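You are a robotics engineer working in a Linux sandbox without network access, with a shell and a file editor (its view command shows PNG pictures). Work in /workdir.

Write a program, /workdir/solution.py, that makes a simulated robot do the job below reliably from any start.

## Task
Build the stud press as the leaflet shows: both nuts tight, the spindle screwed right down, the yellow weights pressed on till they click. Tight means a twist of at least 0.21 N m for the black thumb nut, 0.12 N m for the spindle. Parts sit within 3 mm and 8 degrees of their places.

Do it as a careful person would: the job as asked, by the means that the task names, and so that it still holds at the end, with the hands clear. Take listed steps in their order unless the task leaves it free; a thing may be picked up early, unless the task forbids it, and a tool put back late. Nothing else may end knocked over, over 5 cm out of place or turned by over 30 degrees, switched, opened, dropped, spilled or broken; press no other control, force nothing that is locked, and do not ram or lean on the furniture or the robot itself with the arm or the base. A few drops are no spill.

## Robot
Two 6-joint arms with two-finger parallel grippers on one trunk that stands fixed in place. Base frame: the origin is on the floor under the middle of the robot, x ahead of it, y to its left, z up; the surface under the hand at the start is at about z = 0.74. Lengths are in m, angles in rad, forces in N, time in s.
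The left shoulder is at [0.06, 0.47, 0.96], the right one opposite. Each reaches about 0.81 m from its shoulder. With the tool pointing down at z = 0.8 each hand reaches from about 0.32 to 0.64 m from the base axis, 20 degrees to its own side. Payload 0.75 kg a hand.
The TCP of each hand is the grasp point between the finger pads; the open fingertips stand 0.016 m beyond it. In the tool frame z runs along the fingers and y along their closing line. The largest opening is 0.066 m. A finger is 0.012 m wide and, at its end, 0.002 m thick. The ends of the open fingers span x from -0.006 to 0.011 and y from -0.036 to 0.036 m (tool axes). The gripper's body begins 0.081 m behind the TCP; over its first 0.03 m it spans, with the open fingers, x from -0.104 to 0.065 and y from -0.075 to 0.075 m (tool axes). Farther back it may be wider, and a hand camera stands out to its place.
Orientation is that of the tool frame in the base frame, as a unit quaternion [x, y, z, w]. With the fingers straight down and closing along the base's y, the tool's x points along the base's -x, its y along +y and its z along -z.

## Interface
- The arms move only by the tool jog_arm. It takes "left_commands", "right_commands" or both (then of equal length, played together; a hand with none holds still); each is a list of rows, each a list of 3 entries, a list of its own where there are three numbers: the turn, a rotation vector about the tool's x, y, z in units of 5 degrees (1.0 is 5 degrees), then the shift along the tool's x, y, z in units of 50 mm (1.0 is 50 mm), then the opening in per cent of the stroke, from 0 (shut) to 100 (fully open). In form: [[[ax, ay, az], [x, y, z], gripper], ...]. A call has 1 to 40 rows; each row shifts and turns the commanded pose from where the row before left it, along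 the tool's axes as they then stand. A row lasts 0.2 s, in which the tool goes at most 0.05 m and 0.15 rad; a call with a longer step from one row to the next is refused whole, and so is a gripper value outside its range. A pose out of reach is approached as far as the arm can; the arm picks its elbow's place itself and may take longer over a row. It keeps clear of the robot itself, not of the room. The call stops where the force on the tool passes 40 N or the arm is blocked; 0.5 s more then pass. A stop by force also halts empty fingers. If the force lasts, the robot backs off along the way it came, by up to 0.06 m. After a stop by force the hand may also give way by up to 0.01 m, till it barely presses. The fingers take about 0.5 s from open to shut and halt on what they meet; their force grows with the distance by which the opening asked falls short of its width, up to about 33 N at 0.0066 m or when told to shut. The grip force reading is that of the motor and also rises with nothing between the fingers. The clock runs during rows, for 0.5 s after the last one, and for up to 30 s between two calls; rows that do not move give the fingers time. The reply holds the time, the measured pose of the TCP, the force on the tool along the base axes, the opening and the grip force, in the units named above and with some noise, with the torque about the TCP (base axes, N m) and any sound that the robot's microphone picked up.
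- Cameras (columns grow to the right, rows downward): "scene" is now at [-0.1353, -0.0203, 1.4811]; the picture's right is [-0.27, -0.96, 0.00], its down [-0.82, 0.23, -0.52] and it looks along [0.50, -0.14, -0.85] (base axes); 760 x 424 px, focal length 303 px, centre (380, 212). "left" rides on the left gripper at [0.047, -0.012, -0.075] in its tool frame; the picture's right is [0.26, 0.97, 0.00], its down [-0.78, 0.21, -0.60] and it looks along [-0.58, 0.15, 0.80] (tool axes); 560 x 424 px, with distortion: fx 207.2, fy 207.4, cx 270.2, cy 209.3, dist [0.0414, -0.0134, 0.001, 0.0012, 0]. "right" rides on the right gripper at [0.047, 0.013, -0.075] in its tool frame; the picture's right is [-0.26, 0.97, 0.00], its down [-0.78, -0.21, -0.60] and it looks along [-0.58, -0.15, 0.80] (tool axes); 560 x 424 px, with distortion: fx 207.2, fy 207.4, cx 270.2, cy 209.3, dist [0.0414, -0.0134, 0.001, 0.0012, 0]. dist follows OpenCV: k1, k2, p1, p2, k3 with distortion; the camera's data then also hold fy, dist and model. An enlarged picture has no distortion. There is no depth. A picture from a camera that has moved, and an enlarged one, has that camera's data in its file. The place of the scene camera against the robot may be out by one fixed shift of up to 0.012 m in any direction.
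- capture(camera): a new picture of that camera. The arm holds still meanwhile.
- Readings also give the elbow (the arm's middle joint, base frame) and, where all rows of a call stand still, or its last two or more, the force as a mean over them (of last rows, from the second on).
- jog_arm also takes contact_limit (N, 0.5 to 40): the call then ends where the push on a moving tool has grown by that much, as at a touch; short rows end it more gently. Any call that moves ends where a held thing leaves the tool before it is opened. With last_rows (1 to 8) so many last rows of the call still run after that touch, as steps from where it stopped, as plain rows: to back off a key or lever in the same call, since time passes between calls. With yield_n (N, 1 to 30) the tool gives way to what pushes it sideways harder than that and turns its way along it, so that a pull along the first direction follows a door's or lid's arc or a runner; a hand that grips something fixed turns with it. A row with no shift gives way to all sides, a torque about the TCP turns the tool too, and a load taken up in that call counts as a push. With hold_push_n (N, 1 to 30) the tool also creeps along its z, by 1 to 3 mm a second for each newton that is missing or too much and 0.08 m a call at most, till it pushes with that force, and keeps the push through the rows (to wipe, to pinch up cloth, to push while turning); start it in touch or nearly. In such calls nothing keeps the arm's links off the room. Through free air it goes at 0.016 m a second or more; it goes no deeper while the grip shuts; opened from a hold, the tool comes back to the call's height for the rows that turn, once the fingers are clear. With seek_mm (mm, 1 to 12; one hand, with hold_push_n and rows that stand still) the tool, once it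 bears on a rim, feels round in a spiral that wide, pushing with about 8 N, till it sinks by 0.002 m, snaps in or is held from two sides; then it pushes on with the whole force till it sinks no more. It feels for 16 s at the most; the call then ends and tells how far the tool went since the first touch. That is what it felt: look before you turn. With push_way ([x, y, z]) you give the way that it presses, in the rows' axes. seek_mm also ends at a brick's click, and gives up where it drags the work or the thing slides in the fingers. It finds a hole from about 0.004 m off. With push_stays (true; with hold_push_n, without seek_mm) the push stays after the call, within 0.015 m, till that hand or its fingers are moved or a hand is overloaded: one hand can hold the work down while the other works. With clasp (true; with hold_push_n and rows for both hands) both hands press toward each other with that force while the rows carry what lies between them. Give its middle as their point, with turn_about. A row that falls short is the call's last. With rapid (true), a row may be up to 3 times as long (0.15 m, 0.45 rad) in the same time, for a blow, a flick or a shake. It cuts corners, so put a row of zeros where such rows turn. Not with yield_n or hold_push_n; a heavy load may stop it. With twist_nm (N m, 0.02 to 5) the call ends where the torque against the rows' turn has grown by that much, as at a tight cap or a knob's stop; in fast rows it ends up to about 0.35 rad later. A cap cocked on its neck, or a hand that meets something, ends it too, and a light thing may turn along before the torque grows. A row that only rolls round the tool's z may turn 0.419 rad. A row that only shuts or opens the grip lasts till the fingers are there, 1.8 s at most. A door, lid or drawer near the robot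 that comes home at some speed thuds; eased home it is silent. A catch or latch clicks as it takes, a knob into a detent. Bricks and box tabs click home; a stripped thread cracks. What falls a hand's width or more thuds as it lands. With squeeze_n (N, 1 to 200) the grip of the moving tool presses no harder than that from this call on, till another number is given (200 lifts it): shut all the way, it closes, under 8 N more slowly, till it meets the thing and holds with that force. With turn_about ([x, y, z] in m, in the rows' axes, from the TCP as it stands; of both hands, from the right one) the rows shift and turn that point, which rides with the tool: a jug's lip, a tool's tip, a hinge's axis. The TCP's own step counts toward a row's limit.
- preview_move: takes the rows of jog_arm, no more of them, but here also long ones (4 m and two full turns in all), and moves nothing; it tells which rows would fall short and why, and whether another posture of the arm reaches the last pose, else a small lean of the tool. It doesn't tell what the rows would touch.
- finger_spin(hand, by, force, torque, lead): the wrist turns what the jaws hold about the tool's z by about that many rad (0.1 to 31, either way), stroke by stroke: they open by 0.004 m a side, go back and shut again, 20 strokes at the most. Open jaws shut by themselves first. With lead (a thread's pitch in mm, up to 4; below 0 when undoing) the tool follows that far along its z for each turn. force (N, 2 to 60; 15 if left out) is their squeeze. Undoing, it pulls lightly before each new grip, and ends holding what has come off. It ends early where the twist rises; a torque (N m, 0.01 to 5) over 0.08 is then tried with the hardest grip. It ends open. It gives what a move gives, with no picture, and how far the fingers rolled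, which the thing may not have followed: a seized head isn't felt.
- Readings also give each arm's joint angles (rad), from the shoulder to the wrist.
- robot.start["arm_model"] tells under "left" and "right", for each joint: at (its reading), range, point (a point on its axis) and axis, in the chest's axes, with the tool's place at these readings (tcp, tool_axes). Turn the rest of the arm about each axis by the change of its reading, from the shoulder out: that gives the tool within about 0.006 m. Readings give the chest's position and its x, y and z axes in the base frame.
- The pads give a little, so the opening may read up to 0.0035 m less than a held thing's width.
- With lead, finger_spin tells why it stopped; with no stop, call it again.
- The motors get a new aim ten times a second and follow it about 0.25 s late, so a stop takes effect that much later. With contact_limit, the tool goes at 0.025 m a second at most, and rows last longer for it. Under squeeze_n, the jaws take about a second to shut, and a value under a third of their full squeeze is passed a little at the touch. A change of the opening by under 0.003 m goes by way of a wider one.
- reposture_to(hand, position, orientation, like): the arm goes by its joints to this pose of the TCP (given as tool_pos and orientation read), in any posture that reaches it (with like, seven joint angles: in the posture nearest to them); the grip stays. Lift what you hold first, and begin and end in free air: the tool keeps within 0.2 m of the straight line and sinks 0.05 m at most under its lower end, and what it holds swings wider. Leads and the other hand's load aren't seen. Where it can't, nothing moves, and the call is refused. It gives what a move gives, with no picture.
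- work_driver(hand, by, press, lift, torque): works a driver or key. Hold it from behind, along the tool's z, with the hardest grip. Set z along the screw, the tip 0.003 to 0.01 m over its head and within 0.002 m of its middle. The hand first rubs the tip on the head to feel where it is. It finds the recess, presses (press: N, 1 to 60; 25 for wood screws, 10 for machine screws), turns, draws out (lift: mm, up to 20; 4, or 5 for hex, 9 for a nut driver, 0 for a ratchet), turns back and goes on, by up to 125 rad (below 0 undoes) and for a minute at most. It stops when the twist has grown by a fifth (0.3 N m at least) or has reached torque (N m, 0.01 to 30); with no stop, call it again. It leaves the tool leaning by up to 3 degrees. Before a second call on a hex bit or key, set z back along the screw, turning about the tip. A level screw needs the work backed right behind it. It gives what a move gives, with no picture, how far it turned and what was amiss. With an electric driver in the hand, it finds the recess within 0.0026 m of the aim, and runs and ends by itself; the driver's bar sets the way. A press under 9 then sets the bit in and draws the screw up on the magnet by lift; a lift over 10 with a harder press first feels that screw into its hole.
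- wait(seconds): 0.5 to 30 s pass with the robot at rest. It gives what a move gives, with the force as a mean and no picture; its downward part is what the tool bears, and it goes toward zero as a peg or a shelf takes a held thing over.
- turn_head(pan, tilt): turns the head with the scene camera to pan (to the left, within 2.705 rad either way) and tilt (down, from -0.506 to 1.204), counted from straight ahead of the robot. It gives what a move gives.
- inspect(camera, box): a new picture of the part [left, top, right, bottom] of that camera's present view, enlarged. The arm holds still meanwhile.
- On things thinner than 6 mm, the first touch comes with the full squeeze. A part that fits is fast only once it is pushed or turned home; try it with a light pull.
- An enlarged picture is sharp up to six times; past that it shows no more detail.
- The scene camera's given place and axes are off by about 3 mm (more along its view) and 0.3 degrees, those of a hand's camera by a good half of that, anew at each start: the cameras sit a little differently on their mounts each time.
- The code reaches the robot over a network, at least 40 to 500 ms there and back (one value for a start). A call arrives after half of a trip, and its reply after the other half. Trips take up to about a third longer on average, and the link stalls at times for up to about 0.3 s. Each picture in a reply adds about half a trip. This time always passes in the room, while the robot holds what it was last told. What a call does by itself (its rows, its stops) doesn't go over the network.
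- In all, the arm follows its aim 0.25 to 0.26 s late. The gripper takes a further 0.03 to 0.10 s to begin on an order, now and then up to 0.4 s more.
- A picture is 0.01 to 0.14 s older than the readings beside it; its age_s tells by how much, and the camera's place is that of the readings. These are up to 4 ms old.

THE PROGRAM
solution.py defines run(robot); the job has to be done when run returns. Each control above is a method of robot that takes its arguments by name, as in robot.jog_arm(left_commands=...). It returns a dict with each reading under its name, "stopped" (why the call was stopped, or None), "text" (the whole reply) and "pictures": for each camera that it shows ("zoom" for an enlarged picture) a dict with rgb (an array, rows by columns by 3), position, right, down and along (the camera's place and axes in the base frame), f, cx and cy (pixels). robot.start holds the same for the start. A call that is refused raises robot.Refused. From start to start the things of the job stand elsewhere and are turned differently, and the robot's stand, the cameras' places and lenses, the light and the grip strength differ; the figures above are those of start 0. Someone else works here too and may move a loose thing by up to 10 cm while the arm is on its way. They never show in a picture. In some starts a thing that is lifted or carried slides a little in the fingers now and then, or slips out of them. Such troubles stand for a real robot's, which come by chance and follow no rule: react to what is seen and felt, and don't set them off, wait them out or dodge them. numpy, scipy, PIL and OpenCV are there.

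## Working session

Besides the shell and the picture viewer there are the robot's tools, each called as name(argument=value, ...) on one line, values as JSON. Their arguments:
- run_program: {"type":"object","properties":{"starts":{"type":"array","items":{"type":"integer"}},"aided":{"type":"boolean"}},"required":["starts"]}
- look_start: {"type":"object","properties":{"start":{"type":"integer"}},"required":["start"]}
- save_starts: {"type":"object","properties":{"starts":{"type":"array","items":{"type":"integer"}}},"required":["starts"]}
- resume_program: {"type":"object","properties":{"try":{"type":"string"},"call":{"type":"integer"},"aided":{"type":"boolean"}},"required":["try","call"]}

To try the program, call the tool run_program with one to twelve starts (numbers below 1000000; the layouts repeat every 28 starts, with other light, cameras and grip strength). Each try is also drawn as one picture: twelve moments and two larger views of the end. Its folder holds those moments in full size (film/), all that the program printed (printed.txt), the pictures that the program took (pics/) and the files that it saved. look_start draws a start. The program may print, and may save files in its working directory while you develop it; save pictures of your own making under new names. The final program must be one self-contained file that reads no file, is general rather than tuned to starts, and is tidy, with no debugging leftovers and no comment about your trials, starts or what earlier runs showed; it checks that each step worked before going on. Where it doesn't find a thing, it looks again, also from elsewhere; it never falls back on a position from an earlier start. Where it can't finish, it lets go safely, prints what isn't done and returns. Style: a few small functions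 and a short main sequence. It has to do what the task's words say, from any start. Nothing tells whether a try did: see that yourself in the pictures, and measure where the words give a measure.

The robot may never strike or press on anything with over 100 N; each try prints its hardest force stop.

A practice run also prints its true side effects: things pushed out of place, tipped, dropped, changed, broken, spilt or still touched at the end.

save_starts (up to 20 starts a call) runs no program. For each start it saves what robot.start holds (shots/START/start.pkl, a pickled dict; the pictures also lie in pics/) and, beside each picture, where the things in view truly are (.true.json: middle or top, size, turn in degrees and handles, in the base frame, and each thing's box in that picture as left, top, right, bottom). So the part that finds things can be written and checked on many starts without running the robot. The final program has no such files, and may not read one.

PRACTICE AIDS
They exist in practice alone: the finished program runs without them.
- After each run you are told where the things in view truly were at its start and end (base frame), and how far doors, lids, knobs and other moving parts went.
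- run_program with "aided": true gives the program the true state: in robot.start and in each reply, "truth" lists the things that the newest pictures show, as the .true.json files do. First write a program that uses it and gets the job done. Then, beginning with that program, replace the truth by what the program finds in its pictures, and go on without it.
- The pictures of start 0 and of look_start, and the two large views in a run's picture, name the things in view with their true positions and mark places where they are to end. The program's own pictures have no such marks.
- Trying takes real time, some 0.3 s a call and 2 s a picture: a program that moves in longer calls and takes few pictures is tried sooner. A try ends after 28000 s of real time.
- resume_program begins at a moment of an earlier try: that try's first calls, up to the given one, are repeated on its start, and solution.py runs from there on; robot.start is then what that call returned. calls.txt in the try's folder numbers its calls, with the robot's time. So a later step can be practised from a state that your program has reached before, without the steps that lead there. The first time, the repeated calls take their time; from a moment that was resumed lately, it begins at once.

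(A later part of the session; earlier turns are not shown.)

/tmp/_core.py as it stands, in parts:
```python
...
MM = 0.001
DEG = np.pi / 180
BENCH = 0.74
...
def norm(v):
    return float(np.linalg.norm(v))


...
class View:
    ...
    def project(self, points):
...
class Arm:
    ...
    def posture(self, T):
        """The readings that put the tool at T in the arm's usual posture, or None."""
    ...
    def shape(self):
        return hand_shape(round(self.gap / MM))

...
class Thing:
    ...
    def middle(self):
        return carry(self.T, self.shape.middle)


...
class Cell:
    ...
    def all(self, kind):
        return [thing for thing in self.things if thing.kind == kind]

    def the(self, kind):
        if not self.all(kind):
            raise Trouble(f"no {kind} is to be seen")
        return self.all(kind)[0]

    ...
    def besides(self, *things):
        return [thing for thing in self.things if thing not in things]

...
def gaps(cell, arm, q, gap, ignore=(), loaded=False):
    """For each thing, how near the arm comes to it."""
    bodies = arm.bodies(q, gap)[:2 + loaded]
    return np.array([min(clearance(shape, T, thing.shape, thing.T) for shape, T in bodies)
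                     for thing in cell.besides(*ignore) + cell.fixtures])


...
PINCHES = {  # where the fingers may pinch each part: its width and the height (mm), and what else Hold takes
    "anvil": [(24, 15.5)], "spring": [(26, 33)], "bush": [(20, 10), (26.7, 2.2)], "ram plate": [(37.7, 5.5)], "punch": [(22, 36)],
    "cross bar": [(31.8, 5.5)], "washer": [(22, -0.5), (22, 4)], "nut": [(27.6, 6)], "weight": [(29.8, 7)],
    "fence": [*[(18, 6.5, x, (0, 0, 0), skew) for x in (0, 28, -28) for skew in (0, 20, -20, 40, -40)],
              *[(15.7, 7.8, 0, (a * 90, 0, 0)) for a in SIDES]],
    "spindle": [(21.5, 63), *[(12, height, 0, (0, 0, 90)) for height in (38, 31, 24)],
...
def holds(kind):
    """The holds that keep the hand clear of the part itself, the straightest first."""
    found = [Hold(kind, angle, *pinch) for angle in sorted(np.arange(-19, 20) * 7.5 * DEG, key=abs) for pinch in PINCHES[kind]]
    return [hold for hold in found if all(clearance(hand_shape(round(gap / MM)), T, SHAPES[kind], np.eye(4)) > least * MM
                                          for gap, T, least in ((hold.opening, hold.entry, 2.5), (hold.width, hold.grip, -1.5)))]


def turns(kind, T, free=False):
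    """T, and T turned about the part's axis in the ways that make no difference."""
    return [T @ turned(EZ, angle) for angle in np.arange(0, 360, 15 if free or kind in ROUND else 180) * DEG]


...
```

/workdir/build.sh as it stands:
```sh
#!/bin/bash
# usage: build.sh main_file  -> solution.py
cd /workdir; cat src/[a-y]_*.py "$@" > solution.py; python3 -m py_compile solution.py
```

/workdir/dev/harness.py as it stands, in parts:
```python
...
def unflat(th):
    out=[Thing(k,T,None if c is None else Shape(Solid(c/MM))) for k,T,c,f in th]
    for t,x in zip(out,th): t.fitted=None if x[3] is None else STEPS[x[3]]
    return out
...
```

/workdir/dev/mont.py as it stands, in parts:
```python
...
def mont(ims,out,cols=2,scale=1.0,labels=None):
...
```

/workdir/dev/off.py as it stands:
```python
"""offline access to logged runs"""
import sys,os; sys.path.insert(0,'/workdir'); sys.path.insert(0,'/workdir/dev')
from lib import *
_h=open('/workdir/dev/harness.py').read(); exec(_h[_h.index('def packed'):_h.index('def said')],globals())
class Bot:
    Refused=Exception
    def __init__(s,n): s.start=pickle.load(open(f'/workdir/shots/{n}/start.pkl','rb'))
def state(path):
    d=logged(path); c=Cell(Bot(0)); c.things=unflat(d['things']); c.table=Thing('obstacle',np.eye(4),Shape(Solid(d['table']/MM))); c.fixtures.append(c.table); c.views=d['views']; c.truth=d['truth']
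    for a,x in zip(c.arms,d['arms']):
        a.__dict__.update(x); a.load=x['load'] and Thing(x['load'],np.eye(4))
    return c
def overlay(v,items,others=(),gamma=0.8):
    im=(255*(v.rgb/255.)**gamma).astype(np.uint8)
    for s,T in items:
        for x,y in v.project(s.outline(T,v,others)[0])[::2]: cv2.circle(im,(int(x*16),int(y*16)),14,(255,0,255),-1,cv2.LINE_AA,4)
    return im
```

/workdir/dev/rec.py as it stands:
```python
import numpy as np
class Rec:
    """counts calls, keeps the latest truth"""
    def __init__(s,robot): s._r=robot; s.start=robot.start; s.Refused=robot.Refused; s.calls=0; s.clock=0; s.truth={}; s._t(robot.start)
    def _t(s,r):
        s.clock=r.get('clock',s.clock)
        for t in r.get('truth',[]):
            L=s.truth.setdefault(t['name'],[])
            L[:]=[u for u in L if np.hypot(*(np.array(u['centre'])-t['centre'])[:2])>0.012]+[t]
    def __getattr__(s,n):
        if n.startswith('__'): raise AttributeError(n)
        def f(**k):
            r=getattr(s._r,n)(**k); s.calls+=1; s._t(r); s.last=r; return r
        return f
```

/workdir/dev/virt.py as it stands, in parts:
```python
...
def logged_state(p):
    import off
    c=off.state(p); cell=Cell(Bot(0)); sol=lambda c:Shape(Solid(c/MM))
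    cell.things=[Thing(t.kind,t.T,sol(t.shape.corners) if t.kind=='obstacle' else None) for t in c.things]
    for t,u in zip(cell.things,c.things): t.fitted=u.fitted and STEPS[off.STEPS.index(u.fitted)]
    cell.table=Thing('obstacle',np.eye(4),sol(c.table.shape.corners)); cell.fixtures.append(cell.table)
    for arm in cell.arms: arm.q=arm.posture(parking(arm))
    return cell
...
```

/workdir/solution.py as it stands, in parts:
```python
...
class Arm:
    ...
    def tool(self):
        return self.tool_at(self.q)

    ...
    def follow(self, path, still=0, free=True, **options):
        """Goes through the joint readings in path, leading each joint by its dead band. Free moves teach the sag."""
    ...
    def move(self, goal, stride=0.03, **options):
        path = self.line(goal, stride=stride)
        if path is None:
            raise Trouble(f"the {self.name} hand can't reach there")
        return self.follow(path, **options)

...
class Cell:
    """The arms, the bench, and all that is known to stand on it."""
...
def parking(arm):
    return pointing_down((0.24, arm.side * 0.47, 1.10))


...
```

```bash
cd /workdir && cat dev/harness.py; ls shots; ls shots/20 2>/dev/null; cat src/g_find.py | sed -n 150,240p
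```

```text
import sys,os,time,pickle,glob,io,traceback; sys.path.insert(0,'/workdir/dev')
from rec import Rec
np.set_printoptions(precision=1,suppress=True,linewidth=190)
R=None; CELL=None; T0=time.time()
def note(*a):
    with open('log.txt','a') as f: print(f'[{R.calls:4d} {R.clock:6.0f}]',*a,file=f)
def packed(v): return dict(T=v.T,focal=v.focal,centre=v.centre,dist=v.dist,size=v.size,bench_tone=v.__dict__.get('bench_tone'),rgb=cv2.imencode('.jpg',v.rgb,[1,96])[1],blocked=cv2.imencode('.png',v.blocked)[1])
def unpacked(d):
    v=View.__new__(View); v.__dict__.update(d); v.rgb=cv2.imdecode(d['rgb'],1); v.blocked=cv2.imdecode(d['blocked'],0); return v
def kind_of(shape): return next((k for k,v in SHAPES.items() if v is shape),None)
def flat_things(things): return [(t.kind,t.T,t.shape.corners if t.kind=='obstacle' else None,STEPS.index(t.fitted) if t.fitted else None) for t in things]
def unflat(th):
    out=[Thing(k,T,None if c is None else Shape(Solid(c/MM))) for k,T,c,f in th]
    for t,x in zip(out,th): t.fitted=None if x[3] is None else STEPS[x[3]]
    return out
def logged(path):
    d=pickle.load(open(sorted(glob.glob('/workdir/runs/'+path+'*.pkl'))[0],'rb')); d['views']=[unpacked(v) for v in d['views']]; return d
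def said(a): return ' | '.join(l for l in a.reply['text'].split('\n') if not l.startswith(('left_','right_','chest','head','clock')))[:300]
def brief(x):
    if isinstance(x,Cell): return ''
    if isinstance(x,Arm): return x.name[0].upper()
    if isinstance(x,Thing): return f'{x.kind}@{np.round(x.T[:3,3]/MM).astype(int).tolist()}'+(f'/{lean(x.T)/DEG:.0f}' if lean(x.T)>0.1 else '')
    if isinstance(x,Hold): return f'hold{x.angle/DEG:.0f}~{x.awkward:.0f}w{x.width/MM:.0f}'
    if isinstance(x,Step): return f'step{STEPS.index(x)}:{x.kind}'
    if isinstance(x,np.ndarray) and x.shape==(4,4): return ''
    if isinstance(x,(list,tuple)): return '['+' '.join(filter(None,[brief(y) for y in x[:3]]))+']'
    if isinstance(x,(float,np.floating)): return f'{x:.4g}'
    return str(x)
def traced(name,after=None,enter=True):
    f=globals()[name]
    def g(*a,**k):
        if enter: note('>',name,*filter(None,[brief(x) for x in a]))
        try: r=f(*a,**k)
        except Exception as e:
            if not hasattr(e,'told'):
                e.told=True; note('TROUBLE',name,repr(e))
                if not isinstance(e,Trouble): note(traceback.format_exc()[-900:])
                dump_state('trouble')
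            raise
        if after: after(r,*a,**k)
        return r
    globals()[name]=g
def dump_state(tag,views=()):
    c=CELL; pickle.dump(dict(things=flat_things(c.things),table=c.table and c.table.shape.corners,truth=R.truth,views=[packed(v) for v in views],
        arms=[dict(q=a.q,fix=a.fix,offsets=a.offsets,mount=a.mount,gap=a.gap,load=a.load and a.load.kind,load_pose=a.load_pose) for a in c.arms]),open(f's{R.calls:04d}_{tag}.pkl','wb'))
_refit=refit; _fit=fit
def refit(shape,T,views,spread,others=()): return fitted(_refit(shape,T,views,spread,others),shape,T,views,spread,others)
def fit(shape,T,views,spread,others=(),rounds=3):
    r=_fit(shape,T,views,spread,others,rounds)
    return fitted(r,shape,T,views,spread,others) if sys._getframe(1).f_code.co_name in ('check_load','sight') else r
def fitted(r,shape,T,views,spread,others):
    U,q=r; tag=sys._getframe(2).f_code.co_name; kind=kind_of(shape.members[0][0] if isinstance(shape,Group) else shape); d=difference(U,T)
    note('   ',tag,kind,U[:3,3]/MM,'lean %.1f'%(lean(U)/DEG),'d',d[:3]/MM,d[3:]/DEG,'q %.2f'%q)
    pickle.dump(dict(kind=kind,T0=T,T=U,spread=spread,others=[(kind_of(s),V) for s,V in others if kind_of(s)],views=[packed(v) for v in views]),open(f'v{R.calls:04d}_{tag}_{kind.replace(" ","")}.pkl','wb'))
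    return U,q
_find=find
def find(kind,views,things,table,fallen=False,strangers=()):
    q,T=_find(kind,views,things,table,fallen,strangers); hand=views[0].dist.any()
    if hand or q<0.4: note('    find',kind,'hand' if hand else '','%.2f'%q,None if T is None else (T[:3,3]/MM,round(lean(T)/DEG)))
    if hand and len(views)==1: dump_state('look_'+kind.replace(' ',''),views)
    return q,T
def state(a,place=None):
    s=f"F {a.read('force')} T {np.round(a.read('torque')*1000)} gap {a.gap/MM:.1f} {a.reply['stopped'] or ''}"
    if place is not None and a.load: d=difference(carried(a),place); s=f'{d[:3]/MM} {d[3:]/DEG} '+s
    return s
_init=Cell.__init__
def _cell(s,robot):
    global CELL; CELL=s; _init(s,robot)
Cell.__init__=_cell
def _surveyed(r,cell):
    note('  bed',brief(cell.bed) if cell.all('bed') else None,'%.0f'%(heading(cell.bed.T)/DEG) if cell.all('bed') else '','lacks',[k for k in SHAPES if cell.lacks(k)],'clutter',len(cell.all('obstacle'))); dump_state('survey',[cell.scene])
traced('learn_bench'); traced('survey',_surveyed); traced('do_step',lambda r,c,s:note('DONE',brief(s),'cpu %.0f real %.0f'%(time.process_time(),time.time()-T0)))
for _n in ('pick','set_down','shift','tow','look_round','clear_hands','screw_down','tighten','line_up'): traced(_n)
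traced('free_hand',enter=False); traced('let_go',enter=False); traced('park',enter=False)
traced('peck',lambda r,a,place,gate:note('   peck %.1f'%(gate/MM),bool(r),state(a,place)),False)
traced('push_home',lambda r,a,step,place,h:note('   home %.1f'%(h/MM),state(a,place),a.snapped),False)
traced('stroke',lambda r,a,t,most,rate,tw,**o:note('   stroke',tw,o,r,LAST['twist']),False)
traced('height_of',lambda r,c,a,t:note('   height %.1f'%(r/MM),'yaw %.0f'%(wrapped(heading(t.T)-heading(c.bed.T),np.pi)/DEG)),False)
_play=Arm.play; PLAYS=[]; LAST={}
def _logged_play(a,rows,**o):
    q0=a.q; c=a.command; ok=_play(a,rows,**o); text=a.reply['text']
    PLAYS.append(dict(call=R.calls,arm=a.name,q0=q0,q=a.q,c=c,sag=a.sag,n=len(rows),o=o,ok=ok,F=a.read('force'),T=a.read('torque'),clock=R.clock,said=said(a),tool=a.tool,gap=a.gap,opening=a.opening,grip=a.read('grasp_force')))
    if 'twist_nm' in o: LAST['twist']=f"rolled {a.wound()-a.wound(q0):.2f} grip {a.read('grasp_force'):.0f} "+state(a)
    elif not ok or 'heard' in text or 'out of reach' in text: note('   !',a.name,said(a),state(a))
    return ok
Arm.play=_logged_play
_run=run
class Enough(BaseException): pass
_clear=clear_hands; FAILS=[]
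def clear_hands(cell):
    FAILS.append(R.clock)
    if len(FAILS)>CAP[0] or R.clock>CAP[1]: raise Enough
    _clear(cell)
CAP=(6,3300)
traced('haul',lambda r,a,end:note('   hauled, left',difference(end,a.tool)[:3]/MM,state(a)),False)
def run(robot):
    global R
    R=Rec(robot)
    try: _run(R); dump_state('end'); note('END')
    except Enough: dump_state('end'); note('GAVE UP'); print('dev cap reached')
    finally: pickle.dump(PLAYS,open('plays.pkl','wb'))
0
1
10
11
12
13
2
3
4
5
6
7
8
9

    for yaw in yaws(kind, rest) if len(spots) else []:
        turn = turned(EZ, yaw) @ rest
        scores = shares(inner, carry(turn, shape.filling[::2])) - 0.7 * shares(outer, shape.around(turn, view.eye - spots.mean(0)))
        found += [(scores[k], pose(spots[k]) @ turn) for k in peaks(scores, spots, 6 * step, 16)]
    ends = [shape.middle + axis * (shape.high - shape.low) / 2 for axis in (EZ, -EZ, EX * (kind not in ROUND))]
    marks = np.array([carry(T, ends).ravel() for _, T in found])
    return [found[k][1] for k in peaks([score for score, _ in found], marks, 6 * step, 30 if lean(rest) > 0.1 else 16)]


def perches(kind, T, view, things, fallen):
    """T, and the poses along the same line of sight at which a part rests on a flat thing."""
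    found, foot = [T], carry(T, SHAPES[kind].middle[None]) * (1, 1, 0) + EZ * BENCH
    for thing in things:
        if thing.kind in FLAT and (fallen or lean(T) < 0.1):
            top = carry(thing.T, thing.shape.solids[0].corners)[:, 2].max()
            shift = (view.eye - foot[0]) * (top - BENCH) / (view.eye[2] - BENCH)
            if thing.shape.distance(carry(inverse(thing.T), foot + shift)) < 5 * MM:
                found = [pose(shift) @ T] + found * bool(thing.shape.distance(carry(inverse(thing.T), foot + EZ * 5 * MM)) > 2 * MM)
    return found


def slack(kind, T, size):
    """How a part near T may be placed otherwise, within size mm."""
    lying = abs(T[2, 2]) < 0.94
    if kind == "spindle" or kind == "punch" and lying:
        return spreads(size, size / 2, size, 1.5 * size)
    high = carry(T, SHAPES[kind].corners)[:, 2].min() > BENCH + 0.045
    return spreads(size, size * high, 0, 0 if kind in ROUND and not lying else min(size, 8))


def grounded(kind, T, view):
    """T, brought as far toward the eye as it takes to get the part out of the bench."""
    sunk, ray = BENCH - 1.5 * MM - carry(T, SHAPES[kind].corners)[:, 2].min(), view.eye - T[:3, 3]
    return pose(ray * max(sunk, 0) / max(ray[2], 0.05)) @ T


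def judged(kind, T, views, things, size, rounds=3):
    """How sure it is that the views show the part near T, and its pose there."""
    near = [thing for thing in things if norm(thing.middle - T[:3, 3]) < thing.shape.radius + 0.25]
    T, quality = fit(SHAPES[kind], T, views, slack(kind, T, size), [(thing.shape, thing.T) for thing in near], rounds)
    share, free = coverage(kind, T, views[0], near)
    return quality * min(1, share / (0.7 * free + 0.1)) * min(1, apartness(kind, T, views[0], near) / 0.7), grounded(kind, T, views[0])


def best(findings, count):
    return sorted(findings, key=lambda finding: -finding[0])[:count]


def lookalikes(kind, T):
    """T, and the poses that look much the same: shifted a little, or turned end for end."""
    ways = {"bed": [(0, 12, 180), (0, 0, 180)], "block": [(x, 0, yaw) for x in (0, 25, -25) for yaw in (0, 180)][1:]}
    return [T] + [T @ upright(x * MM, y * MM, 0, yaw * DEG) for x, y, yaw in ways.get(kind, [])]


def possible(kind, T, things, table):
    """Whether a part at T is on this kit's side of the bench and not inside a large thing."""
    middle, skin = carry(T, SHAPES[kind].middle[None]), carry(T, SHAPES[kind].skin)
    return (inset(table, middle)[0] > -0.02 and middle[0, 1] > -0.6
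            and all(thing.shape.distance(carry(inverse(thing.T), skin)) > -(3 if thing.kind in PINCHES else 8) * MM
                    for thing in things if thing.kind in FLAT))


def find(kind, views, things, table, fallen=False, strangers=()):
    """The surest pose of a part of this kind that the first view shows, with how sure it is; less so among strangers."""
    first = 16 if SHAPES[kind].radius > 0.075 else 8

    def rated(T, size, rounds=3):
        sure, T = judged(kind, T, views, things, size, rounds)
        return sure * (0.7 if any(other.shape.distance(carry(T, SHAPES[kind].middle[None])) < 0 for other in strangers) else 1), T

    def sifted(poses, allowed=lambda T: True):
        found = [rated(T, first, 1) for T in poses]
        for count, size in ((8, first), (3, 4)):
            found = best([finding for finding in found if allowed(finding[1])], count)
            found = [rated(U, size) for _, T in found for U in lookalikes(kind, T)]
        return best(found + [(0, None)], 1)[0]

    def lying(rest, allowed):
        poses = [U for T in guesses(kind, rest, views[0], things, table) for U in perches(kind, T, views[0], things, fallen)]
        return sifted(poses, lambda T: possible(kind, T, things, table) and allowed(T))

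    def propped(T):
        return any(clearance(SHAPES[kind], T, thing.shape, thing.T) < 8 * MM for thing in things if thing.kind in SHAPES)

    found = [sifted([seat @ turned(EZ, yaw) for seat in seats(kind, things) for yaw in yaws(kind, seat)])]
    if found[0][0] < 0.38:
        found += [lying(rest, lambda T: True) for rest in rests(kind, fallen)]
    if best(found, 1)[0][0] < 0.42:
        found += [lying(resting(kind, *way), propped) for way in PROPPED.get(kind, [])]
    return best(found, 1)[0]
```

```bash
cd /workdir && cat > dev/t_reach.py <<'E'
from off import *
import glob,re
seen={}
for d in sorted(glob.glob('runs/03[1-4]_start*')):
    n=int(d.split('start')[1]); s=sorted(glob.glob(d+'/s*_survey.pkl'))
    if s: seen[n]=s
for n in sorted(seen):
    out=[]
    for p in (seen[n][0],seen[n][-1]):
        d=pickle.load(open(p,'rb')); th=unflat(d['things'])
        r=sorted([(min(np.hypot(t.middle[0]-0.06,t.middle[1]-s*0.47) for s in (1,-1)),t.kind,t.middle[:2].round(2).tolist()) for t in th if t.kind in PINCHES or t.kind=='bed'],reverse=True)
        out.append(' '.join(f'{k[:4]}{r:.3f}' for r,k,m in r[:3]))
    print(n,' || '.join(out))
E
./py dev/t_reach.py
```

```text
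0 fenc0.673 weig0.673 bush0.596 || weig0.673 ram 0.536 punc0.536
1 bush0.682 spri0.642 spri0.580 || bush0.682 spri0.642 spri0.580
2 bush0.613 anvi0.595 punc0.573 || bush0.613 anvi0.595 punc0.573
3 bed0.619 weig0.593 anvi0.543 || weig0.593 spri0.537 bush0.537
4 punc0.715 bush0.690 spri0.688 || weig0.588 fenc0.547 bed0.537
5 punc0.614 weig0.592 spri0.588 || weig0.592 fenc0.541 bed0.524
6 fenc0.712 bush0.681 weig0.592 || fenc0.712 bush0.681 weig0.592
7 anvi0.591 bush0.590 spri0.578 || bed0.538 fenc0.536 punc0.534
8 anvi0.669 bush0.630 spri0.609 || bush0.675 anvi0.547 bed0.547
10 spri0.702 bed0.646 anvi0.604 || weig0.563 nut0.554 spri0.549
12 spri0.597 bed0.563 weig0.540 || weig0.540 weig0.528 ram 0.520
13 weig0.570 bed0.564 bush0.506 || cros0.538 ram 0.538 punc0.537
14 bed0.686 punc0.607 anvi0.559 || fenc0.545 bed0.534 spin0.532
15 spri0.658 anvi0.607 bed0.589 || weig0.588 bed0.552 punc0.550
16 fenc0.674 bed0.619 weig0.599 || fenc0.674 weig0.599 weig0.517
17 bush0.667 bed0.621 spri0.610 || bush0.667 spri0.610 weig0.600
18 spri0.693 bed0.545 weig0.543 || spri0.642 anvi0.544 weig0.543
19 bush0.699 punc0.648 spri0.617 || anvi0.537 ram 0.537 cros0.537
20 bush0.726 spri0.631 anvi0.624 || bush0.726 bed0.550 anvi0.550
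21 anvi0.665 bed0.650 spin0.605 || spin0.605 fenc0.577 weig0.574
22 punc0.636 spri0.628 anvi0.597 || punc0.636 spri0.628 anvi0.597
23 punc0.673 bed0.606 bush0.585 || wash0.540 bush0.540 nut0.540
24 spri0.688 anvi0.608 bed0.563 || fenc0.543 bed0.534 spin0.529
25 bush0.725 spri0.647 spri0.629 || bush0.725 weig0.628 anvi0.518
```

```bash
cd /workdir && sed -n 1,150p src/g_find.py | grep -n "def find_clutter" -B2 -A42; cat > dev/t_sc.py <<'E'
from off import *
ims=[]
for p in sys.argv[1:]:
    c=state(p); v=c.views[0]; im=overlay(v,[(t.shape,t.T) for t in c.things]); 
    print([ (np.round(t.middle,2).tolist(), round((t.shape.high[2]-BENCH)/MM)) for t in c.all('obstacle')], im.shape)
    ims.append(cv2.resize(im,None,fx=900/im.shape[1],fy=900/im.shape[1],interpolation=cv2.INTER_AREA))
mont(ims,'pics/m.png',2)
E
./py dev/t_sc.py 034_start25/s0458_survey 034_start21/s1596_survey
```

```text
82-
83-
84:def find_clutter(view, things, table, width):
85-    """Whatever else stands on the bench and is wider than width. The leaflets lean back as they rise."""
86-    cells, green = plan_of(view, ["green"])
87-    other = (green == 0) & (inset(table, cells) > 0) & view.shows(view.project(cells))
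88-    other[other] = ~np.any([thing.shape.hides(thing.T, cells[other], view.eye) for thing in things], 0)
89-    other = cv2.medianBlur(other.astype(np.uint8), 5)
90-    if width > 0.05:
91-        other = cv2.morphologyEx(other, cv2.MORPH_CLOSE, np.ones((1, 17), np.uint8)) & (green == 0)
92-    return [obstacle(cells[cv2.dilate(patch.astype(np.uint8), None) > 0], (0.19, 0, 0.25) if patch.sum() > 4000 else (0, 0, 0.035))
93-            for patch in patches(other, int(width / (2 * MM)))]
94-
95-
96-def resting(kind, tip=0, roll=0):
97-    """The pose of a part on z = 0, tipped about its x and rolled about its shank by so many degrees."""
98-    shape, R = SHAPES[kind], rot(EX * tip * DEG) @ rot(EZ * roll * DEG)
99-    return pose(-R @ shape.filling.mean(0) * (1, 1, 0) - EZ * (shape.corners @ R[2]).min(), R)
100-
101-
102-def rests(kind, fallen):
103-    """The ways in which a part can lie; one that may have fallen can lie in more."""
104-    ways = {"spindle": [(90, 0), (70, 20), (70, -20)], "punch": [(90, 0)]}.get(kind, [])
105-    return [resting(kind, *way) for way in [(0, 0), *ways] + FALLEN.get(kind, []) * fallen]
106-
107-
108-def seats(kind, things):
109-    """Places that hold a part off the bench."""
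110-    spots = {("anvil", "block"): [(80, 31)], ("spindle", "block"): [(-60, 6), (25, 6)],
111-             ("punch", "block"): [(25, 12), (-60, 12)], ("washer", "rest"): [(-28, 13), (28, 13)]}
112-    found = [thing.T @ pose((x * MM, 0, z * MM)) for thing in things for x, z in spots.get((kind, thing.kind), [])]
113-    for step in [step for step in STEPS if not any(thing.fitted is step for thing in things)][:1]:
114-        found += [raised(thing.T @ step.seat, height) for thing in things for height in {0, step.thread, *step.gates}
115-                  if (kind, thing.kind) == (step.kind, step.base)]
116-    return found
117-
118-
119-def yaws(kind, T):
120-    if kind in ROUND and abs(T[2, 2]) > 0.99:
121-        return [0.0]
122-    return np.arange(0, 360 if lean(T) > 0.1 else 180, 10) * DEG
123-
124-
125-def peaks(values, places, apart, count):
126-    values, found = np.array(values, float), []
[([0.77, -0.48, 0.86], 250), ([0.78, 0.36, 0.86], 250), ([0.32, -0.53, 0.76], 35), ([0.51, -0.51, 0.76], 35), ([0.42, -0.39, 0.76], 35), ([0.47, -0.64, 0.76], 35), ([0.3, -0.4, 0.76], 35), ([0.41, -0.54, 0.76], 35), ([0.59, 0.52, 0.76], 35)] (769, 2261, 3)
[([0.83, 0.16, 0.86], 250), ([0.83, -0.58, 0.86], 250), ([0.53, -0.59, 0.76], 35), ([0.62, -0.68, 0.76], 35), ([0.41, -0.59, 0.76], 35)] (780, 2282, 3)
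```

View /workdir/pics/m.png

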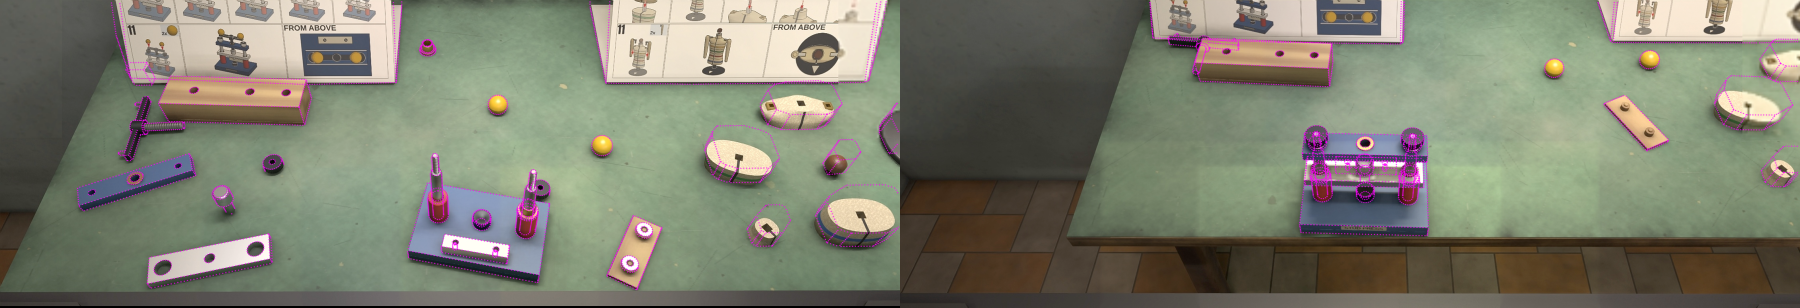

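```bash
cd /workdir && grep -n "spindle" runs/034_start21/log.txt | cut -c1-150 | head -40; cat > dev/t_sc2.py <<'E'
from off import *
ims=[]
for p in sys.argv[2:]:
    c=state(p); v=c.views[0]; sp=state('034_start21/s1596_survey'); t=sp.the('spindle')
    im=overlay(v,[(x.shape,x.T) for x in (t,sp.the('block'))]); u=v.project(t.middle); h=int(float(sys.argv[1])*v.focal[0]/norm(t.middle-v.eye))
    u=np.clip(u,h,np.array(v.size)-h).astype(int)
    ims.append(cv2.resize(im[max(0,u[1]-h):u[1]+h,max(0,u[0]-h):u[0]+h],(400,400),interpolation=cv2.INTER_CUBIC))
mont(ims,'pics/m.png',4)
E
./py dev/t_sc2.py 0.11 034_start21/s0086_survey 034_start21/s0046_look 034_start21/s0049_look 034_start21/s0052_look 2>&1 | tail -3
```

```text
3:[  44     70]     find spindle  0.25 (array([675.5, -53.9, 746.7]), 60)
4:[  44     70] > look_round spindle [bed@[560, -59, 740] block@[607, 167, 740] obstacle@[0, 0, 0]] [[ 0.7 -0.   0.8]]
5:[  46    108]     find spindle hand 0.14 (array([629.3, -43.3, 742.9]), 29)
6:[  49    140]     find spindle hand 0.37 (array([592.7, 282.2, 753.4]), 90)
7:[  50    140]     find spindle hand 0.34 (array([593.3, 280. , 750.4]), 90)
8:[  52    192]     find spindle hand 0.20 (array([611.9,  19.4, 750. ]), 58)
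9:[  55    224]     find spindle hand 0.01 (array([ 458.4, -634.7,  750.9]), 86)
10:[  57    229]     find spindle hand 0.18 (array([735.2,   3. , 744.4]), 72)
11:[  60    260]     find spindle hand 0.00 (array([609.4, 227.1, 746. ]), 0)
12:[  62    264]     find spindle hand 0.14 (array([447.7, 150.7, 753.1]), 2)
13:[  65    288]     find spindle hand 0.00 (array([609.4, 227.1, 746. ]), 0)
14:[  67    292]     find spindle hand 0.05 (array([ 456.9, -188. ,  750.4]), 56)
15:[  70    310]     find spindle hand 0.00 (array([609.4, 227.1, 746. ]), 0)
16:[  72    315]     find spindle hand 0.01 (array([598.9, 136.9, 742.1]), 8)
17:[  75    326]     find spindle hand 0.00 (array([609.4, 227.1, 746. ]), 0)
18:[  77    336]     find spindle hand 0.06 (array([ 619.5, -101. ,  745.8]), 33)
565:[1583   2419] > do_step step13:spindle
566:[1583   2419] > shift [spindle@[593, 280, 750]/90] [[L hold-45~0w12 0.1037] [R hold-45~0w12 0.114] [R hold-15~0w22 0.1979]]
567:[1583   2419] TROUBLE shift Trouble('neither hand can take the spindle')
573:[1596   2434] > do_step step13:spindle
574:[1596   2434] > shift [spindle@[593, 280, 750]/90] [[L hold-45~0w12 0.1037] [R hold-45~0w12 0.114] [R hold-15~0w22 0.1979]]
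575:[1596   2434] TROUBLE shift Trouble('neither hand can take the spindle')
```

View /workdir/pics/m.png

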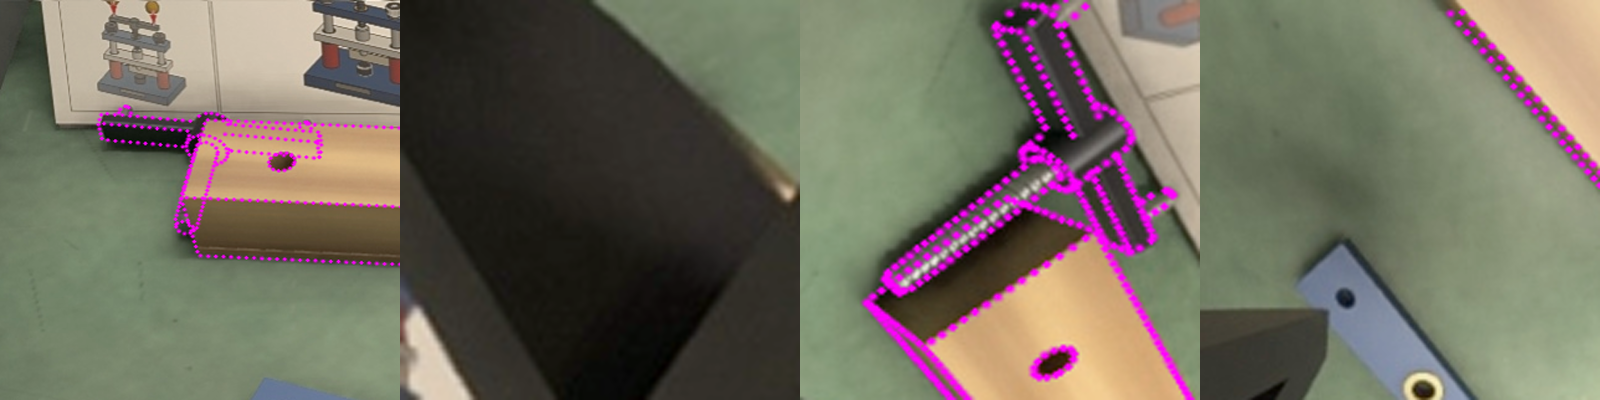

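```bash
cd /workdir && cat > dev/t_why3.py <<'E'
from virt import *
cell=logged_state('034_start21/s1596_survey'); t=cell.the('spindle'); arm=cell.arms[0]
print(t.T.round(3)); 
for o in cell.all('obstacle')[:1]: print(o.shape.corners.round(3))
out=[]
for hold in holds('spindle'):
    if hold.width>0.01: continue
    for U in turns('spindle',t.T):
        T=U@hold.entry
        if abs(T[2,1])>0.6 or T[2,2]>-0.3: continue
        q=arm.posture(T)
        if q is None: continue
        g=gaps(cell,arm,q,hold.opening,[t]); al=cell.besides(t)+cell.fixtures
        out.append((g.min(),round(hold.angle/DEG),T[:3,3].round(3),T[:3,2].round(2),[(al[k].kind,round(g[k]/MM,1)) for k in g.argsort()[:3]]))
for o in sorted(out,key=lambda o:-o[0])[:8]: print(*o[1:])
E
./py dev/t_why3.py | tail -40; sed -n 60,83p src/g_find.py; ./py -c "
from lib import *
" 2>/dev/null; cat src/c_shape.py | sed -n 1,135p
```

```text
[[ 0.03 -0.01  1.    0.59]
 [ 1.   -0.08 -0.03  0.28]
 [ 0.08  1.    0.01  0.75]
 [ 0.    0.    0.    1.  ]]
[[ 0.79 -0.06  0.74]
 [ 0.78  0.38  0.74]
 [ 0.71  0.38  0.74]
 [ 0.68  0.37  0.74]
 [ 0.68  0.16  0.74]
 [ 0.67 -0.05  0.74]
 [ 0.68 -0.06  0.74]
 [ 0.69 -0.06  0.74]
 [ 0.98 -0.06  0.99]
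 [ 0.97  0.38  0.99]
 [ 0.9   0.38  0.99]
 [ 0.87  0.37  0.99]
 [ 0.87  0.16  0.99]
 [ 0.86 -0.05  0.99]
 [ 0.87 -0.06  0.99]
 [ 0.88 -0.06  0.99]]
def patches(mask, width):
    """The parts of a mask that are at least so many cells wide, largest first."""
    wide = cv2.morphologyEx(mask, cv2.MORPH_OPEN, np.ones((width | 1,) * 2, np.uint8))
    _, labels, stats, _ = cv2.connectedComponentsWithStats(wide)
    return [labels == k + 1 for k in np.argsort(-stats[1:, cv2.CC_STAT_AREA])]


def obstacle(footprint, rise):
    outline = cv2.approxPolyDP(cv2.convexHull(footprint[:, :2].astype(np.float32)), 2 * MM, True)[:, 0]
    outline = np.column_stack([outline, np.full(len(outline), BENCH)])
    return Thing("obstacle", np.eye(4), Shape(Solid(np.vstack([outline, outline + rise]) / MM)))


def find_table(view):
    cells, green = plan_of(view, ["green"])
    top = cells[patches(green, 9)[0]]
    return obstacle(np.vstack([top, top * (0, 1, 1) + EX * top[:, 0].max()]), (0, 0, -0.2))


def inset(table, points):
    """How far inside the bench's outline the points lie."""
    return -table.shape.distances(points.reshape(-1, 3) * (1, 1, 0) + EZ * (BENCH - 0.1)).reshape(points.shape[:-1])




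# ---------------------------------------------------------------- shapes, and fitting them to pictures

FAR = 25 * MM


def ring(radius, count):
    angles = np.arange(count) * 2 * np.pi / count
    return radius * np.column_stack([np.cos(angles), np.sin(angles), np.zeros(count)])


def spaced(a, b, step):
    count = int(norm(b - a) / step) + 1
    return a + (b - a) * (np.arange(count)[:, None] + 0.5) / count


class Solid:
    """A convex body, given by its corners (in mm)."""

    def __init__(self, corners):
        self.corners = np.asarray(corners, float) * MM
        hull = ConvexHull(self.corners)
        self.planes = np.unique(hull.equations.round(7), axis=0)
        self.ridges = [self.corners[np.delete(hull.simplices[k], j)] for k, j in np.argwhere(hull.neighbors >= 0)
                       if hull.neighbors[k, j] > k
                       and hull.equations[k, :3] @ hull.equations[hull.neighbors[k, j], :3] < 0.99]
        self.edge_points = [spaced(a, b, 2 * MM) for a, b in self.ridges]

    def outline(self, eye):
        return [(points, np.tile(unit(b - a), (len(points), 1)))
                for points, (a, b) in zip(self.edge_points, self.ridges)]

    def filling(self):
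        """Points spread through the body, a little inside it."""
        low, high = self.corners.min(0), self.corners.max(0)
        points = low + (high - low) * qmc.Halton(3, scramble=False).random(int(np.sort(high - low)[1:].prod() / 12e-6) + 9)
        return points[(points @ self.planes[:, :3].T + self.planes[:, 3]).max(-1) < -0.8 * MM]

    def hides(self, points, eye):
        at_points = points @ self.planes[:, :3].T + self.planes[:, 3] + 0.15 * MM
        at_eye = self.planes[:, :3] @ eye + self.planes[:, 3] + 0.15 * MM
        crossing = at_points / (at_points - at_eye + 1e-12)
        enter = np.where(at_points > at_eye, crossing, 0).max(-1).clip(0)
        leave = np.where(at_points < at_eye, crossing, 1).min(-1).clip(None, 1)
        return enter < leave


def brick(length, width, low, high, x=0, y=0):
    return Solid([(x + a * length / 2, y + b * width / 2, z) for a in (-1, 1) for b in (-1, 1) for z in (low, high)])


def circle(centre, radius):
    points = ring(radius, max(16, int(2 * np.pi * radius / (1.5 * MM))))
    return centre + points, unit(np.cross(EZ, points))


class Round(Solid):
    """An upright cylinder whose top edge may be bevelled."""

    def __init__(self, diameter, low, high, x=0, y=0, bevel=0.0, sunk=False):
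        super().__init__(np.vstack([ring(diameter / 2, 12) + (x, y, z) for z in (low, high - bevel)]
                                   + [ring(diameter / 2 - bevel, 12) + (x, y, high)]))
        self.radius, self.ends = diameter / 2 * MM, np.array([(x, y, low), (x, y, high - bevel)]) * MM
        self.circles = [circle(self.ends[1] + EZ * bevel * MM, self.radius - bevel * MM)]
        self.circles += [] if sunk else [circle(self.ends[0], self.radius)]

    def outline(self, eye):
        toward = (eye - self.ends[0]) * (1, 1, 0)
        if norm(toward) < 1.5 * self.radius:
            return self.circles
        angle, line = np.arccos(self.radius / norm(toward)), spaced(*self.ends, 1.5 * MM)
        return self.circles + [(line + rot(EZ * a) @ unit(toward) * self.radius, np.tile(EZ, (len(line), 1)))
                               for a in (angle, -angle)]


class Ball(Solid):
    def __init__(self, diameter, height):
        self.radius, self.centre = diameter / 2 * MM, EZ * height * MM
        levels = np.linspace(-height, diameter / 2 - 0.5, 6)
        super().__init__(np.vstack([ring(np.sqrt(diameter ** 2 / 4 - z * z), 10) + EZ * (height + z) for z in levels]))

    def outline(self, eye):
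        toward, sine = unit(eye - self.centre), self.radius / norm(eye - self.centre)
        across = unit(np.cross(toward, (0.6, 0.8, 0.001)))
        axes = np.array([across, np.cross(toward, across), toward])
        points, tangents = circle(EZ * self.radius * sine, self.radius * np.sqrt(1 - sine * sine))
        points = self.centre + points @ axes
        return [(points[points[:, 2] > 0], (tangents @ axes)[points[:, 2] > 0])]


class Shape:
    """A rigid thing: convex solids, and rims (diameter, height, x, y in mm) of holes in their top faces."""

    def __init__(self, *solids, rims=()):
        self.solids = solids
        self.rims = [circle(np.array([x, y, z]) * MM, d / 2 * MM) for d, z, x, y in rims]
        self.corners = np.vstack([solid.corners for solid in solids])
        self.low, self.high = self.corners.min(0), self.corners.max(0)
        self.middle = (self.low + self.high) / 2
        self.radius = np.linalg.norm(self.corners - self.middle, axis=1).max()
        self.skin = np.vstack([self.corners] + [points[::2] for solid in solids for points in solid.edge_points])
        self.planes = np.vstack([solid.planes for solid in solids])
        self.firsts = np.cumsum([0] + [len(solid.planes) for solid in solids[:-1]])

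    @cached_property
    def filling(self):
        points = np.vstack([solid.filling() for solid in self.solids])
        return points[np.linspace(0, len(points) - 1, min(len(points), 110)).astype(int)]

    @cached_property
    def halo(self):
        points = self.low - 9 * MM + (self.high - self.low + 18 * MM) * qmc.Halton(3, scramble=False).random(3000)
        return points[abs(self.distances(points) - 7 * MM) < 2 * MM][:130]

    def around(self, T, eye):
        """Points that the eye sees just outside the outline."""
        points = carry(T, self.halo)
        return points[~self.hides(T, 2 * points - eye, eye)]

    def distances(self, points):
        return np.maximum.reduceat(points @ self.planes[:, :3].T + self.planes[:, 3], self.firsts, 1).min(1)

    def distance(self, points):
        near = ((points > self.low - FAR) & (points < self.high + FAR)).all(1)
        return self.distances(points[near]).min(initial=FAR)

    def hides(self, T, points, eye):
        points, eye = carry(inverse(T), points), carry(inverse(T), eye)
        hidden = np.zeros(len(points), bool)
        near = np.linalg.norm(np.cross(unit(points - eye), self.middle - eye), axis=1) < self.radius
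        if near.any():
            hidden[near] = np.any([solid.hides(points[near], eye) for solid in self.solids], 0)
        return hidden
```

```bash
cd /workdir && cat > dev/x_limit.py <<'E'

def run(robot):
    np.set_printoptions(precision=3,suppress=True,linewidth=190)
    cell=Cell(robot)
    for arm in cell.arms: arm.move(parking(arm),stride=0.045)
    arm=cell.arms[1]; arm.high[1]=1.3; arm.low[4]=-1
    def go(q,n=3):
        q=np.array(q); path=[arm.q+(q-arm.q)*k/n for k in range(1,n+1)]
        ok=arm.follow(path,still=2); t=arm.reply['text']
        print(q,arm.q,arm.command,arm.tool[:3,3],ok,' | '.join(l for l in t.split('\n') if not l.startswith(('left_','right_','chest','head','clock')))[:200])
    go([0.6,0.5,0.9,0,0.9,0],12)
    go([0.6,1.0,0.4,0,0.4,0],12)
    for a in (1.14,1.17,1.19,1.205,1.22,1.235): go([0.6,a,0.4,0,0.4,0])
    go([0.6,1.1,0.5,0,0.4,0])
    for b in (0.25,0.15,0.08,0.0,-0.1,0.15): go([0.6,1.1,0.6,0,b,0])
E
./build.sh dev/x_limit.py && grep -c "def run" solution.py
```

```text
3
```

run_program(starts=[20])

```text
start 20: the program ran to its end; ended at 36 s after 17 calls; force stops 0; side effects: none; picture: runs/035_start20/film.png
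truly, at the start (base frame, m): press bed middle [0.522, -0.064, 0.817], turned -100.0 degrees; black anvil die middle [0.567, 0.118, 0.783], turned -95.0 degrees; white fence bar middle [0.327, 0.032, 0.748], turned 176.0 degrees; ram plate middle [0.333, 0.184, 0.746], turned -94.0 degrees; steel punch die middle [0.377, 0.123, 0.765], turned 77.0 degrees; blue cross bar middle [0.467, 0.184, 0.748], turned -66.0 degrees; red rubber spring middle [0.476, -0.394, 0.762], turned -168.0 degrees; brass guide bush middle [0.682, -0.091, 0.748], turned -13.0 degrees; thick washer middle [0.372, -0.332, 0.755], turned -89.0 degrees; red rubber spring middle [0.637, -0.21, 0.762], turned -110.0 degrees; brass guide bush middle [0.396, -0.132, 0.748], turned -27.0 degrees; thick washer middle [0.428, -0.33, 0.755], turned -89.0 degrees; black thumb nut middle [0.325, -0.176, 0.747], turned -86.0 degrees; black thumb nut middle [0.536, -0.246, 0.747], turned -103.0 degrees; spindle middle [0.524, 0.348, 0.751], turned -129.0 degrees; yellow fly weight middle [0.533, -0.334, 0.753], turned -127.0 degrees
truly, at the end (base frame, m): press bed middle [0.522, -0.064, 0.817], turned -100.0 degrees; black anvil die middle [0.567, 0.118, 0.783], turned -95.0 degrees; white fence bar middle [0.327, 0.032, 0.748], turned 176.0 degrees; ram plate middle [0.333, 0.184, 0.746], turned -94.0 degrees; steel punch die middle [0.377, 0.123, 0.765], turned 77.0 degrees; blue cross bar middle [0.467, 0.184, 0.748], turned -66.0 degrees; red rubber spring middle [0.476, -0.394, 0.762], turned -168.0 degrees; brass guide bush middle [0.682, -0.091, 0.748], turned -13.0 degrees; thick washer middle [0.372, -0.332, 0.755], turned -89.0 degrees; red rubber spring middle [0.637, -0.21, 0.762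], turned -110.0 degrees; brass guide bush middle [0.396, -0.132, 0.748], turned -27.0 degrees; black thumb nut middle [0.325, -0.176, 0.747], turned -86.0 degrees; black thumb nut middle [0.536, -0.246, 0.747], turned -103.0 degrees; spindle middle [0.524, 0.348, 0.751], turned -129.0 degrees; yellow fly weight middle [0.533, -0.334, 0.753], turned -127.0 degrees; stud press leaflet middle [0.724, 0.18, 0.873], turned -90.0 degrees
77  0.41  -0.018  0.401  0.021] [ 0.607  1.162  0.396 -0.009  0.395  0.014] [ 0.707 -0.03   0.935] True right joints allow a turn about the tool's z of: [2.967, -2.967]
[0.6  1.19 0.4  0.   0.4  0.  ] [ 0.6    1.187  0.391  0.002  0.4   -0.   ] [ 0.607  1.176  0.369  0.008  0.395 -0.009] [ 0.707 -0.028  0.936] True right joints allow a turn about the tool's z of: [2.967, -2.967]
[0.6   1.205 0.4   0.    0.4   0.   ] [ 0.6    1.204  0.414 -0.004  0.394 -0.004] [ 0.602  1.192  0.398 -0.     0.399 -0.003] [ 0.705 -0.029  0.912] True right joints allow a turn about the tool's z of: [2.967, -2.967]
[0.6  1.22 0.4  0.   0.4  0.  ] [ 0.599  1.217  0.389  0.02   0.405 -0.004] [0.602 1.206 0.369 0.01  0.408 0.008] [ 0.705 -0.027  0.913] True right joints allow a turn about the tool's z of: [2.967, -2.967]
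[0.6   1.235 0.4   0.    0.4   0.   ] [ 0.6    1.229  0.423 -0.016  0.395  0.014] [ 0.607  1.222  0.403 -0.008  0.398  0.011] [ 0.704 -0.031  0.889] True right joints allow a turn about the tool's z of: [2.967, -2.967]
[0.6 1.1 0.5 0.  0.4 0. ] [ 0.6    1.1    0.51  -0.001  0.394 -0.003] [ 0.602  1.063  0.495  0.008  0.407 -0.009] [ 0.7   -0.032  0.948] True right joints allow a turn about the tool's z of: [2.967, -2.967]
[0.6  1.1  0.6  0.   0.25 0.  ] [ 0.6    1.102  0.597  0.012  0.251 -0.005] [0.602 1.078 0.589 0.008 0.253 0.004] [ 0.701 -0.03   0.931] True right joints allow a turn about the tool's z of: [2.967, -3.142]
[0.6  1.1  0.6  0.   0.15 0.  ] [ 0.6    1.1    0.602  0.003  0.149 -0.007] [ 0.602  1.064  0.591 -0.005  0.152  0.006] [ 0.707 -0.027  0.949] True right joints allow a turn about the tool's z of: [3.142, -3.142]
[0.6  1.1  0.6  0.   0.08 0.  ] [ 0.6    1.098  0.583  0.037  0.091 -0.033] [ 0.602  1.079  0.569  0.014  0.083 -0.01 ] [ 0.71  -0.025  0.971] True right joints allow a turn about the tool's z of: [3.142, -3.142]
[0.6 1.1 0.6 0.  0.  0. ] [ 0.599  1.1    0.605  0.066 -0.003 -0.073] [ 0.602  1.093  0.6    0.031 -0.004 -0.034] [ 0.712 -0.025  0.976] True right joints allow a turn about the tool's z of: [6.109, -6.109]
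[ 0.6  1.1  0.6  0.  -0.1  0. ] [ 0.6    1.101  0.604 -0.026 -0.108  0.023] [ 0.607  1.078  0.576 -0.014 -0.102  0.016] [ 0.713 -0.023  0.998] True right joints allow a turn about the tool's z of: [3.142, -3.142]
[0.6  1.1  0.6  0.   0.15 0.  ] [ 0.6    1.1    0.595 -0.007  0.152  0.005] [ 0.602  1.064  0.574  0.004  0.16  -0.007] [ 0.707 -0.027  0.952] True right joints allow a turn about the tool's z of: [3.142, -3.142]
```

save_starts(starts=[20,21,22,25])

```text
shots/20: start.pkl, pics/000_scene.true.json, pics/000_right.true.json, pics/000_left.true.json
shots/21: start.pkl, pics/000_scene.true.json, pics/000_right.true.json, pics/000_left.true.json
shots/22: start.pkl, pics/000_scene.true.json, pics/000_right.true.json, pics/000_left.true.json
shots/25: start.pkl, pics/000_scene.true.json, pics/000_right.true.json, pics/000_left.true.json
```

```bash
cd /workdir && for n in 20 21 22 25; do python3 - <<E
import json
for t in json.load(open('shots/$n/pics/000_scene.true.json'))['things'] if isinstance(json.load(open('shots/$n/pics/000_scene.true.json')),dict) else json.load(open('shots/$n/pics/000_scene.true.json')):
    if 'leaf' in t['name'] or ($n==25 and 'bush' in t['name']): print($n,{k:v for k,v in t.items() if k!='box'})
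E
done; cat > dev/t_leaf.py <<'E'
from off import *
for p in ('034_start20/s0433_survey','034_start25/s0458_survey','034_start21/s1596_survey'):
    c=state(p)
    for o in c.all('obstacle')[:2]:
        k=o.shape.corners
        if k[:,1].max()>0: print(p,(k[k[:,2]<0.75][:,:2]/MM).round().tolist())
    print([(t.middle/MM).round() for t in c.all('bush')])
E
./py dev/t_leaf.py
```

```text
25 {'name': 'brass guide bush', 'centre': [0.656, 0.07, 0.748], 'size': [0.027, 0.027, 0.017], 'yaw': 9.0, 'tilt': 0, 'foot_top_z': [0.74, 0.757]}
25 {'name': 'brass guide bush', 'centre': [0.51, -0.127, 0.748], 'size': [0.027, 0.027, 0.017], 'yaw': -10.0, 'tilt': 0, 'foot_top_z': [0.74, 0.757]}
034_start20/s0433_survey [[796.0, 414.0], [720.0, 414.0], [646.0, 390.0], [638.0, 384.0], [632.0, 86.0], [632.0, -36.0], [636.0, -38.0], [714.0, -42.0], [790.0, -40.0]]
[array([684., -99., 748.]), array([388., -43., 815.])]
034_start25/s0458_survey [[790.0, 600.0], [704.0, 600.0], [602.0, 544.0], [584.0, 256.0], [586.0, 112.0], [778.0, 112.0], [790.0, 134.0], [794.0, 368.0], [794.0, 596.0]]
[array([660.,  63., 748.]), array([298., -73., 815.])]
034_start21/s1596_survey [[786.0, -58.0], [782.0, 380.0], [710.0, 380.0], [684.0, 372.0], [676.0, 156.0], [674.0, -52.0], [678.0, -56.0], [692.0, -58.0]]
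[array([354.,  61., 815.]), array([352., -55., 815.])]
```

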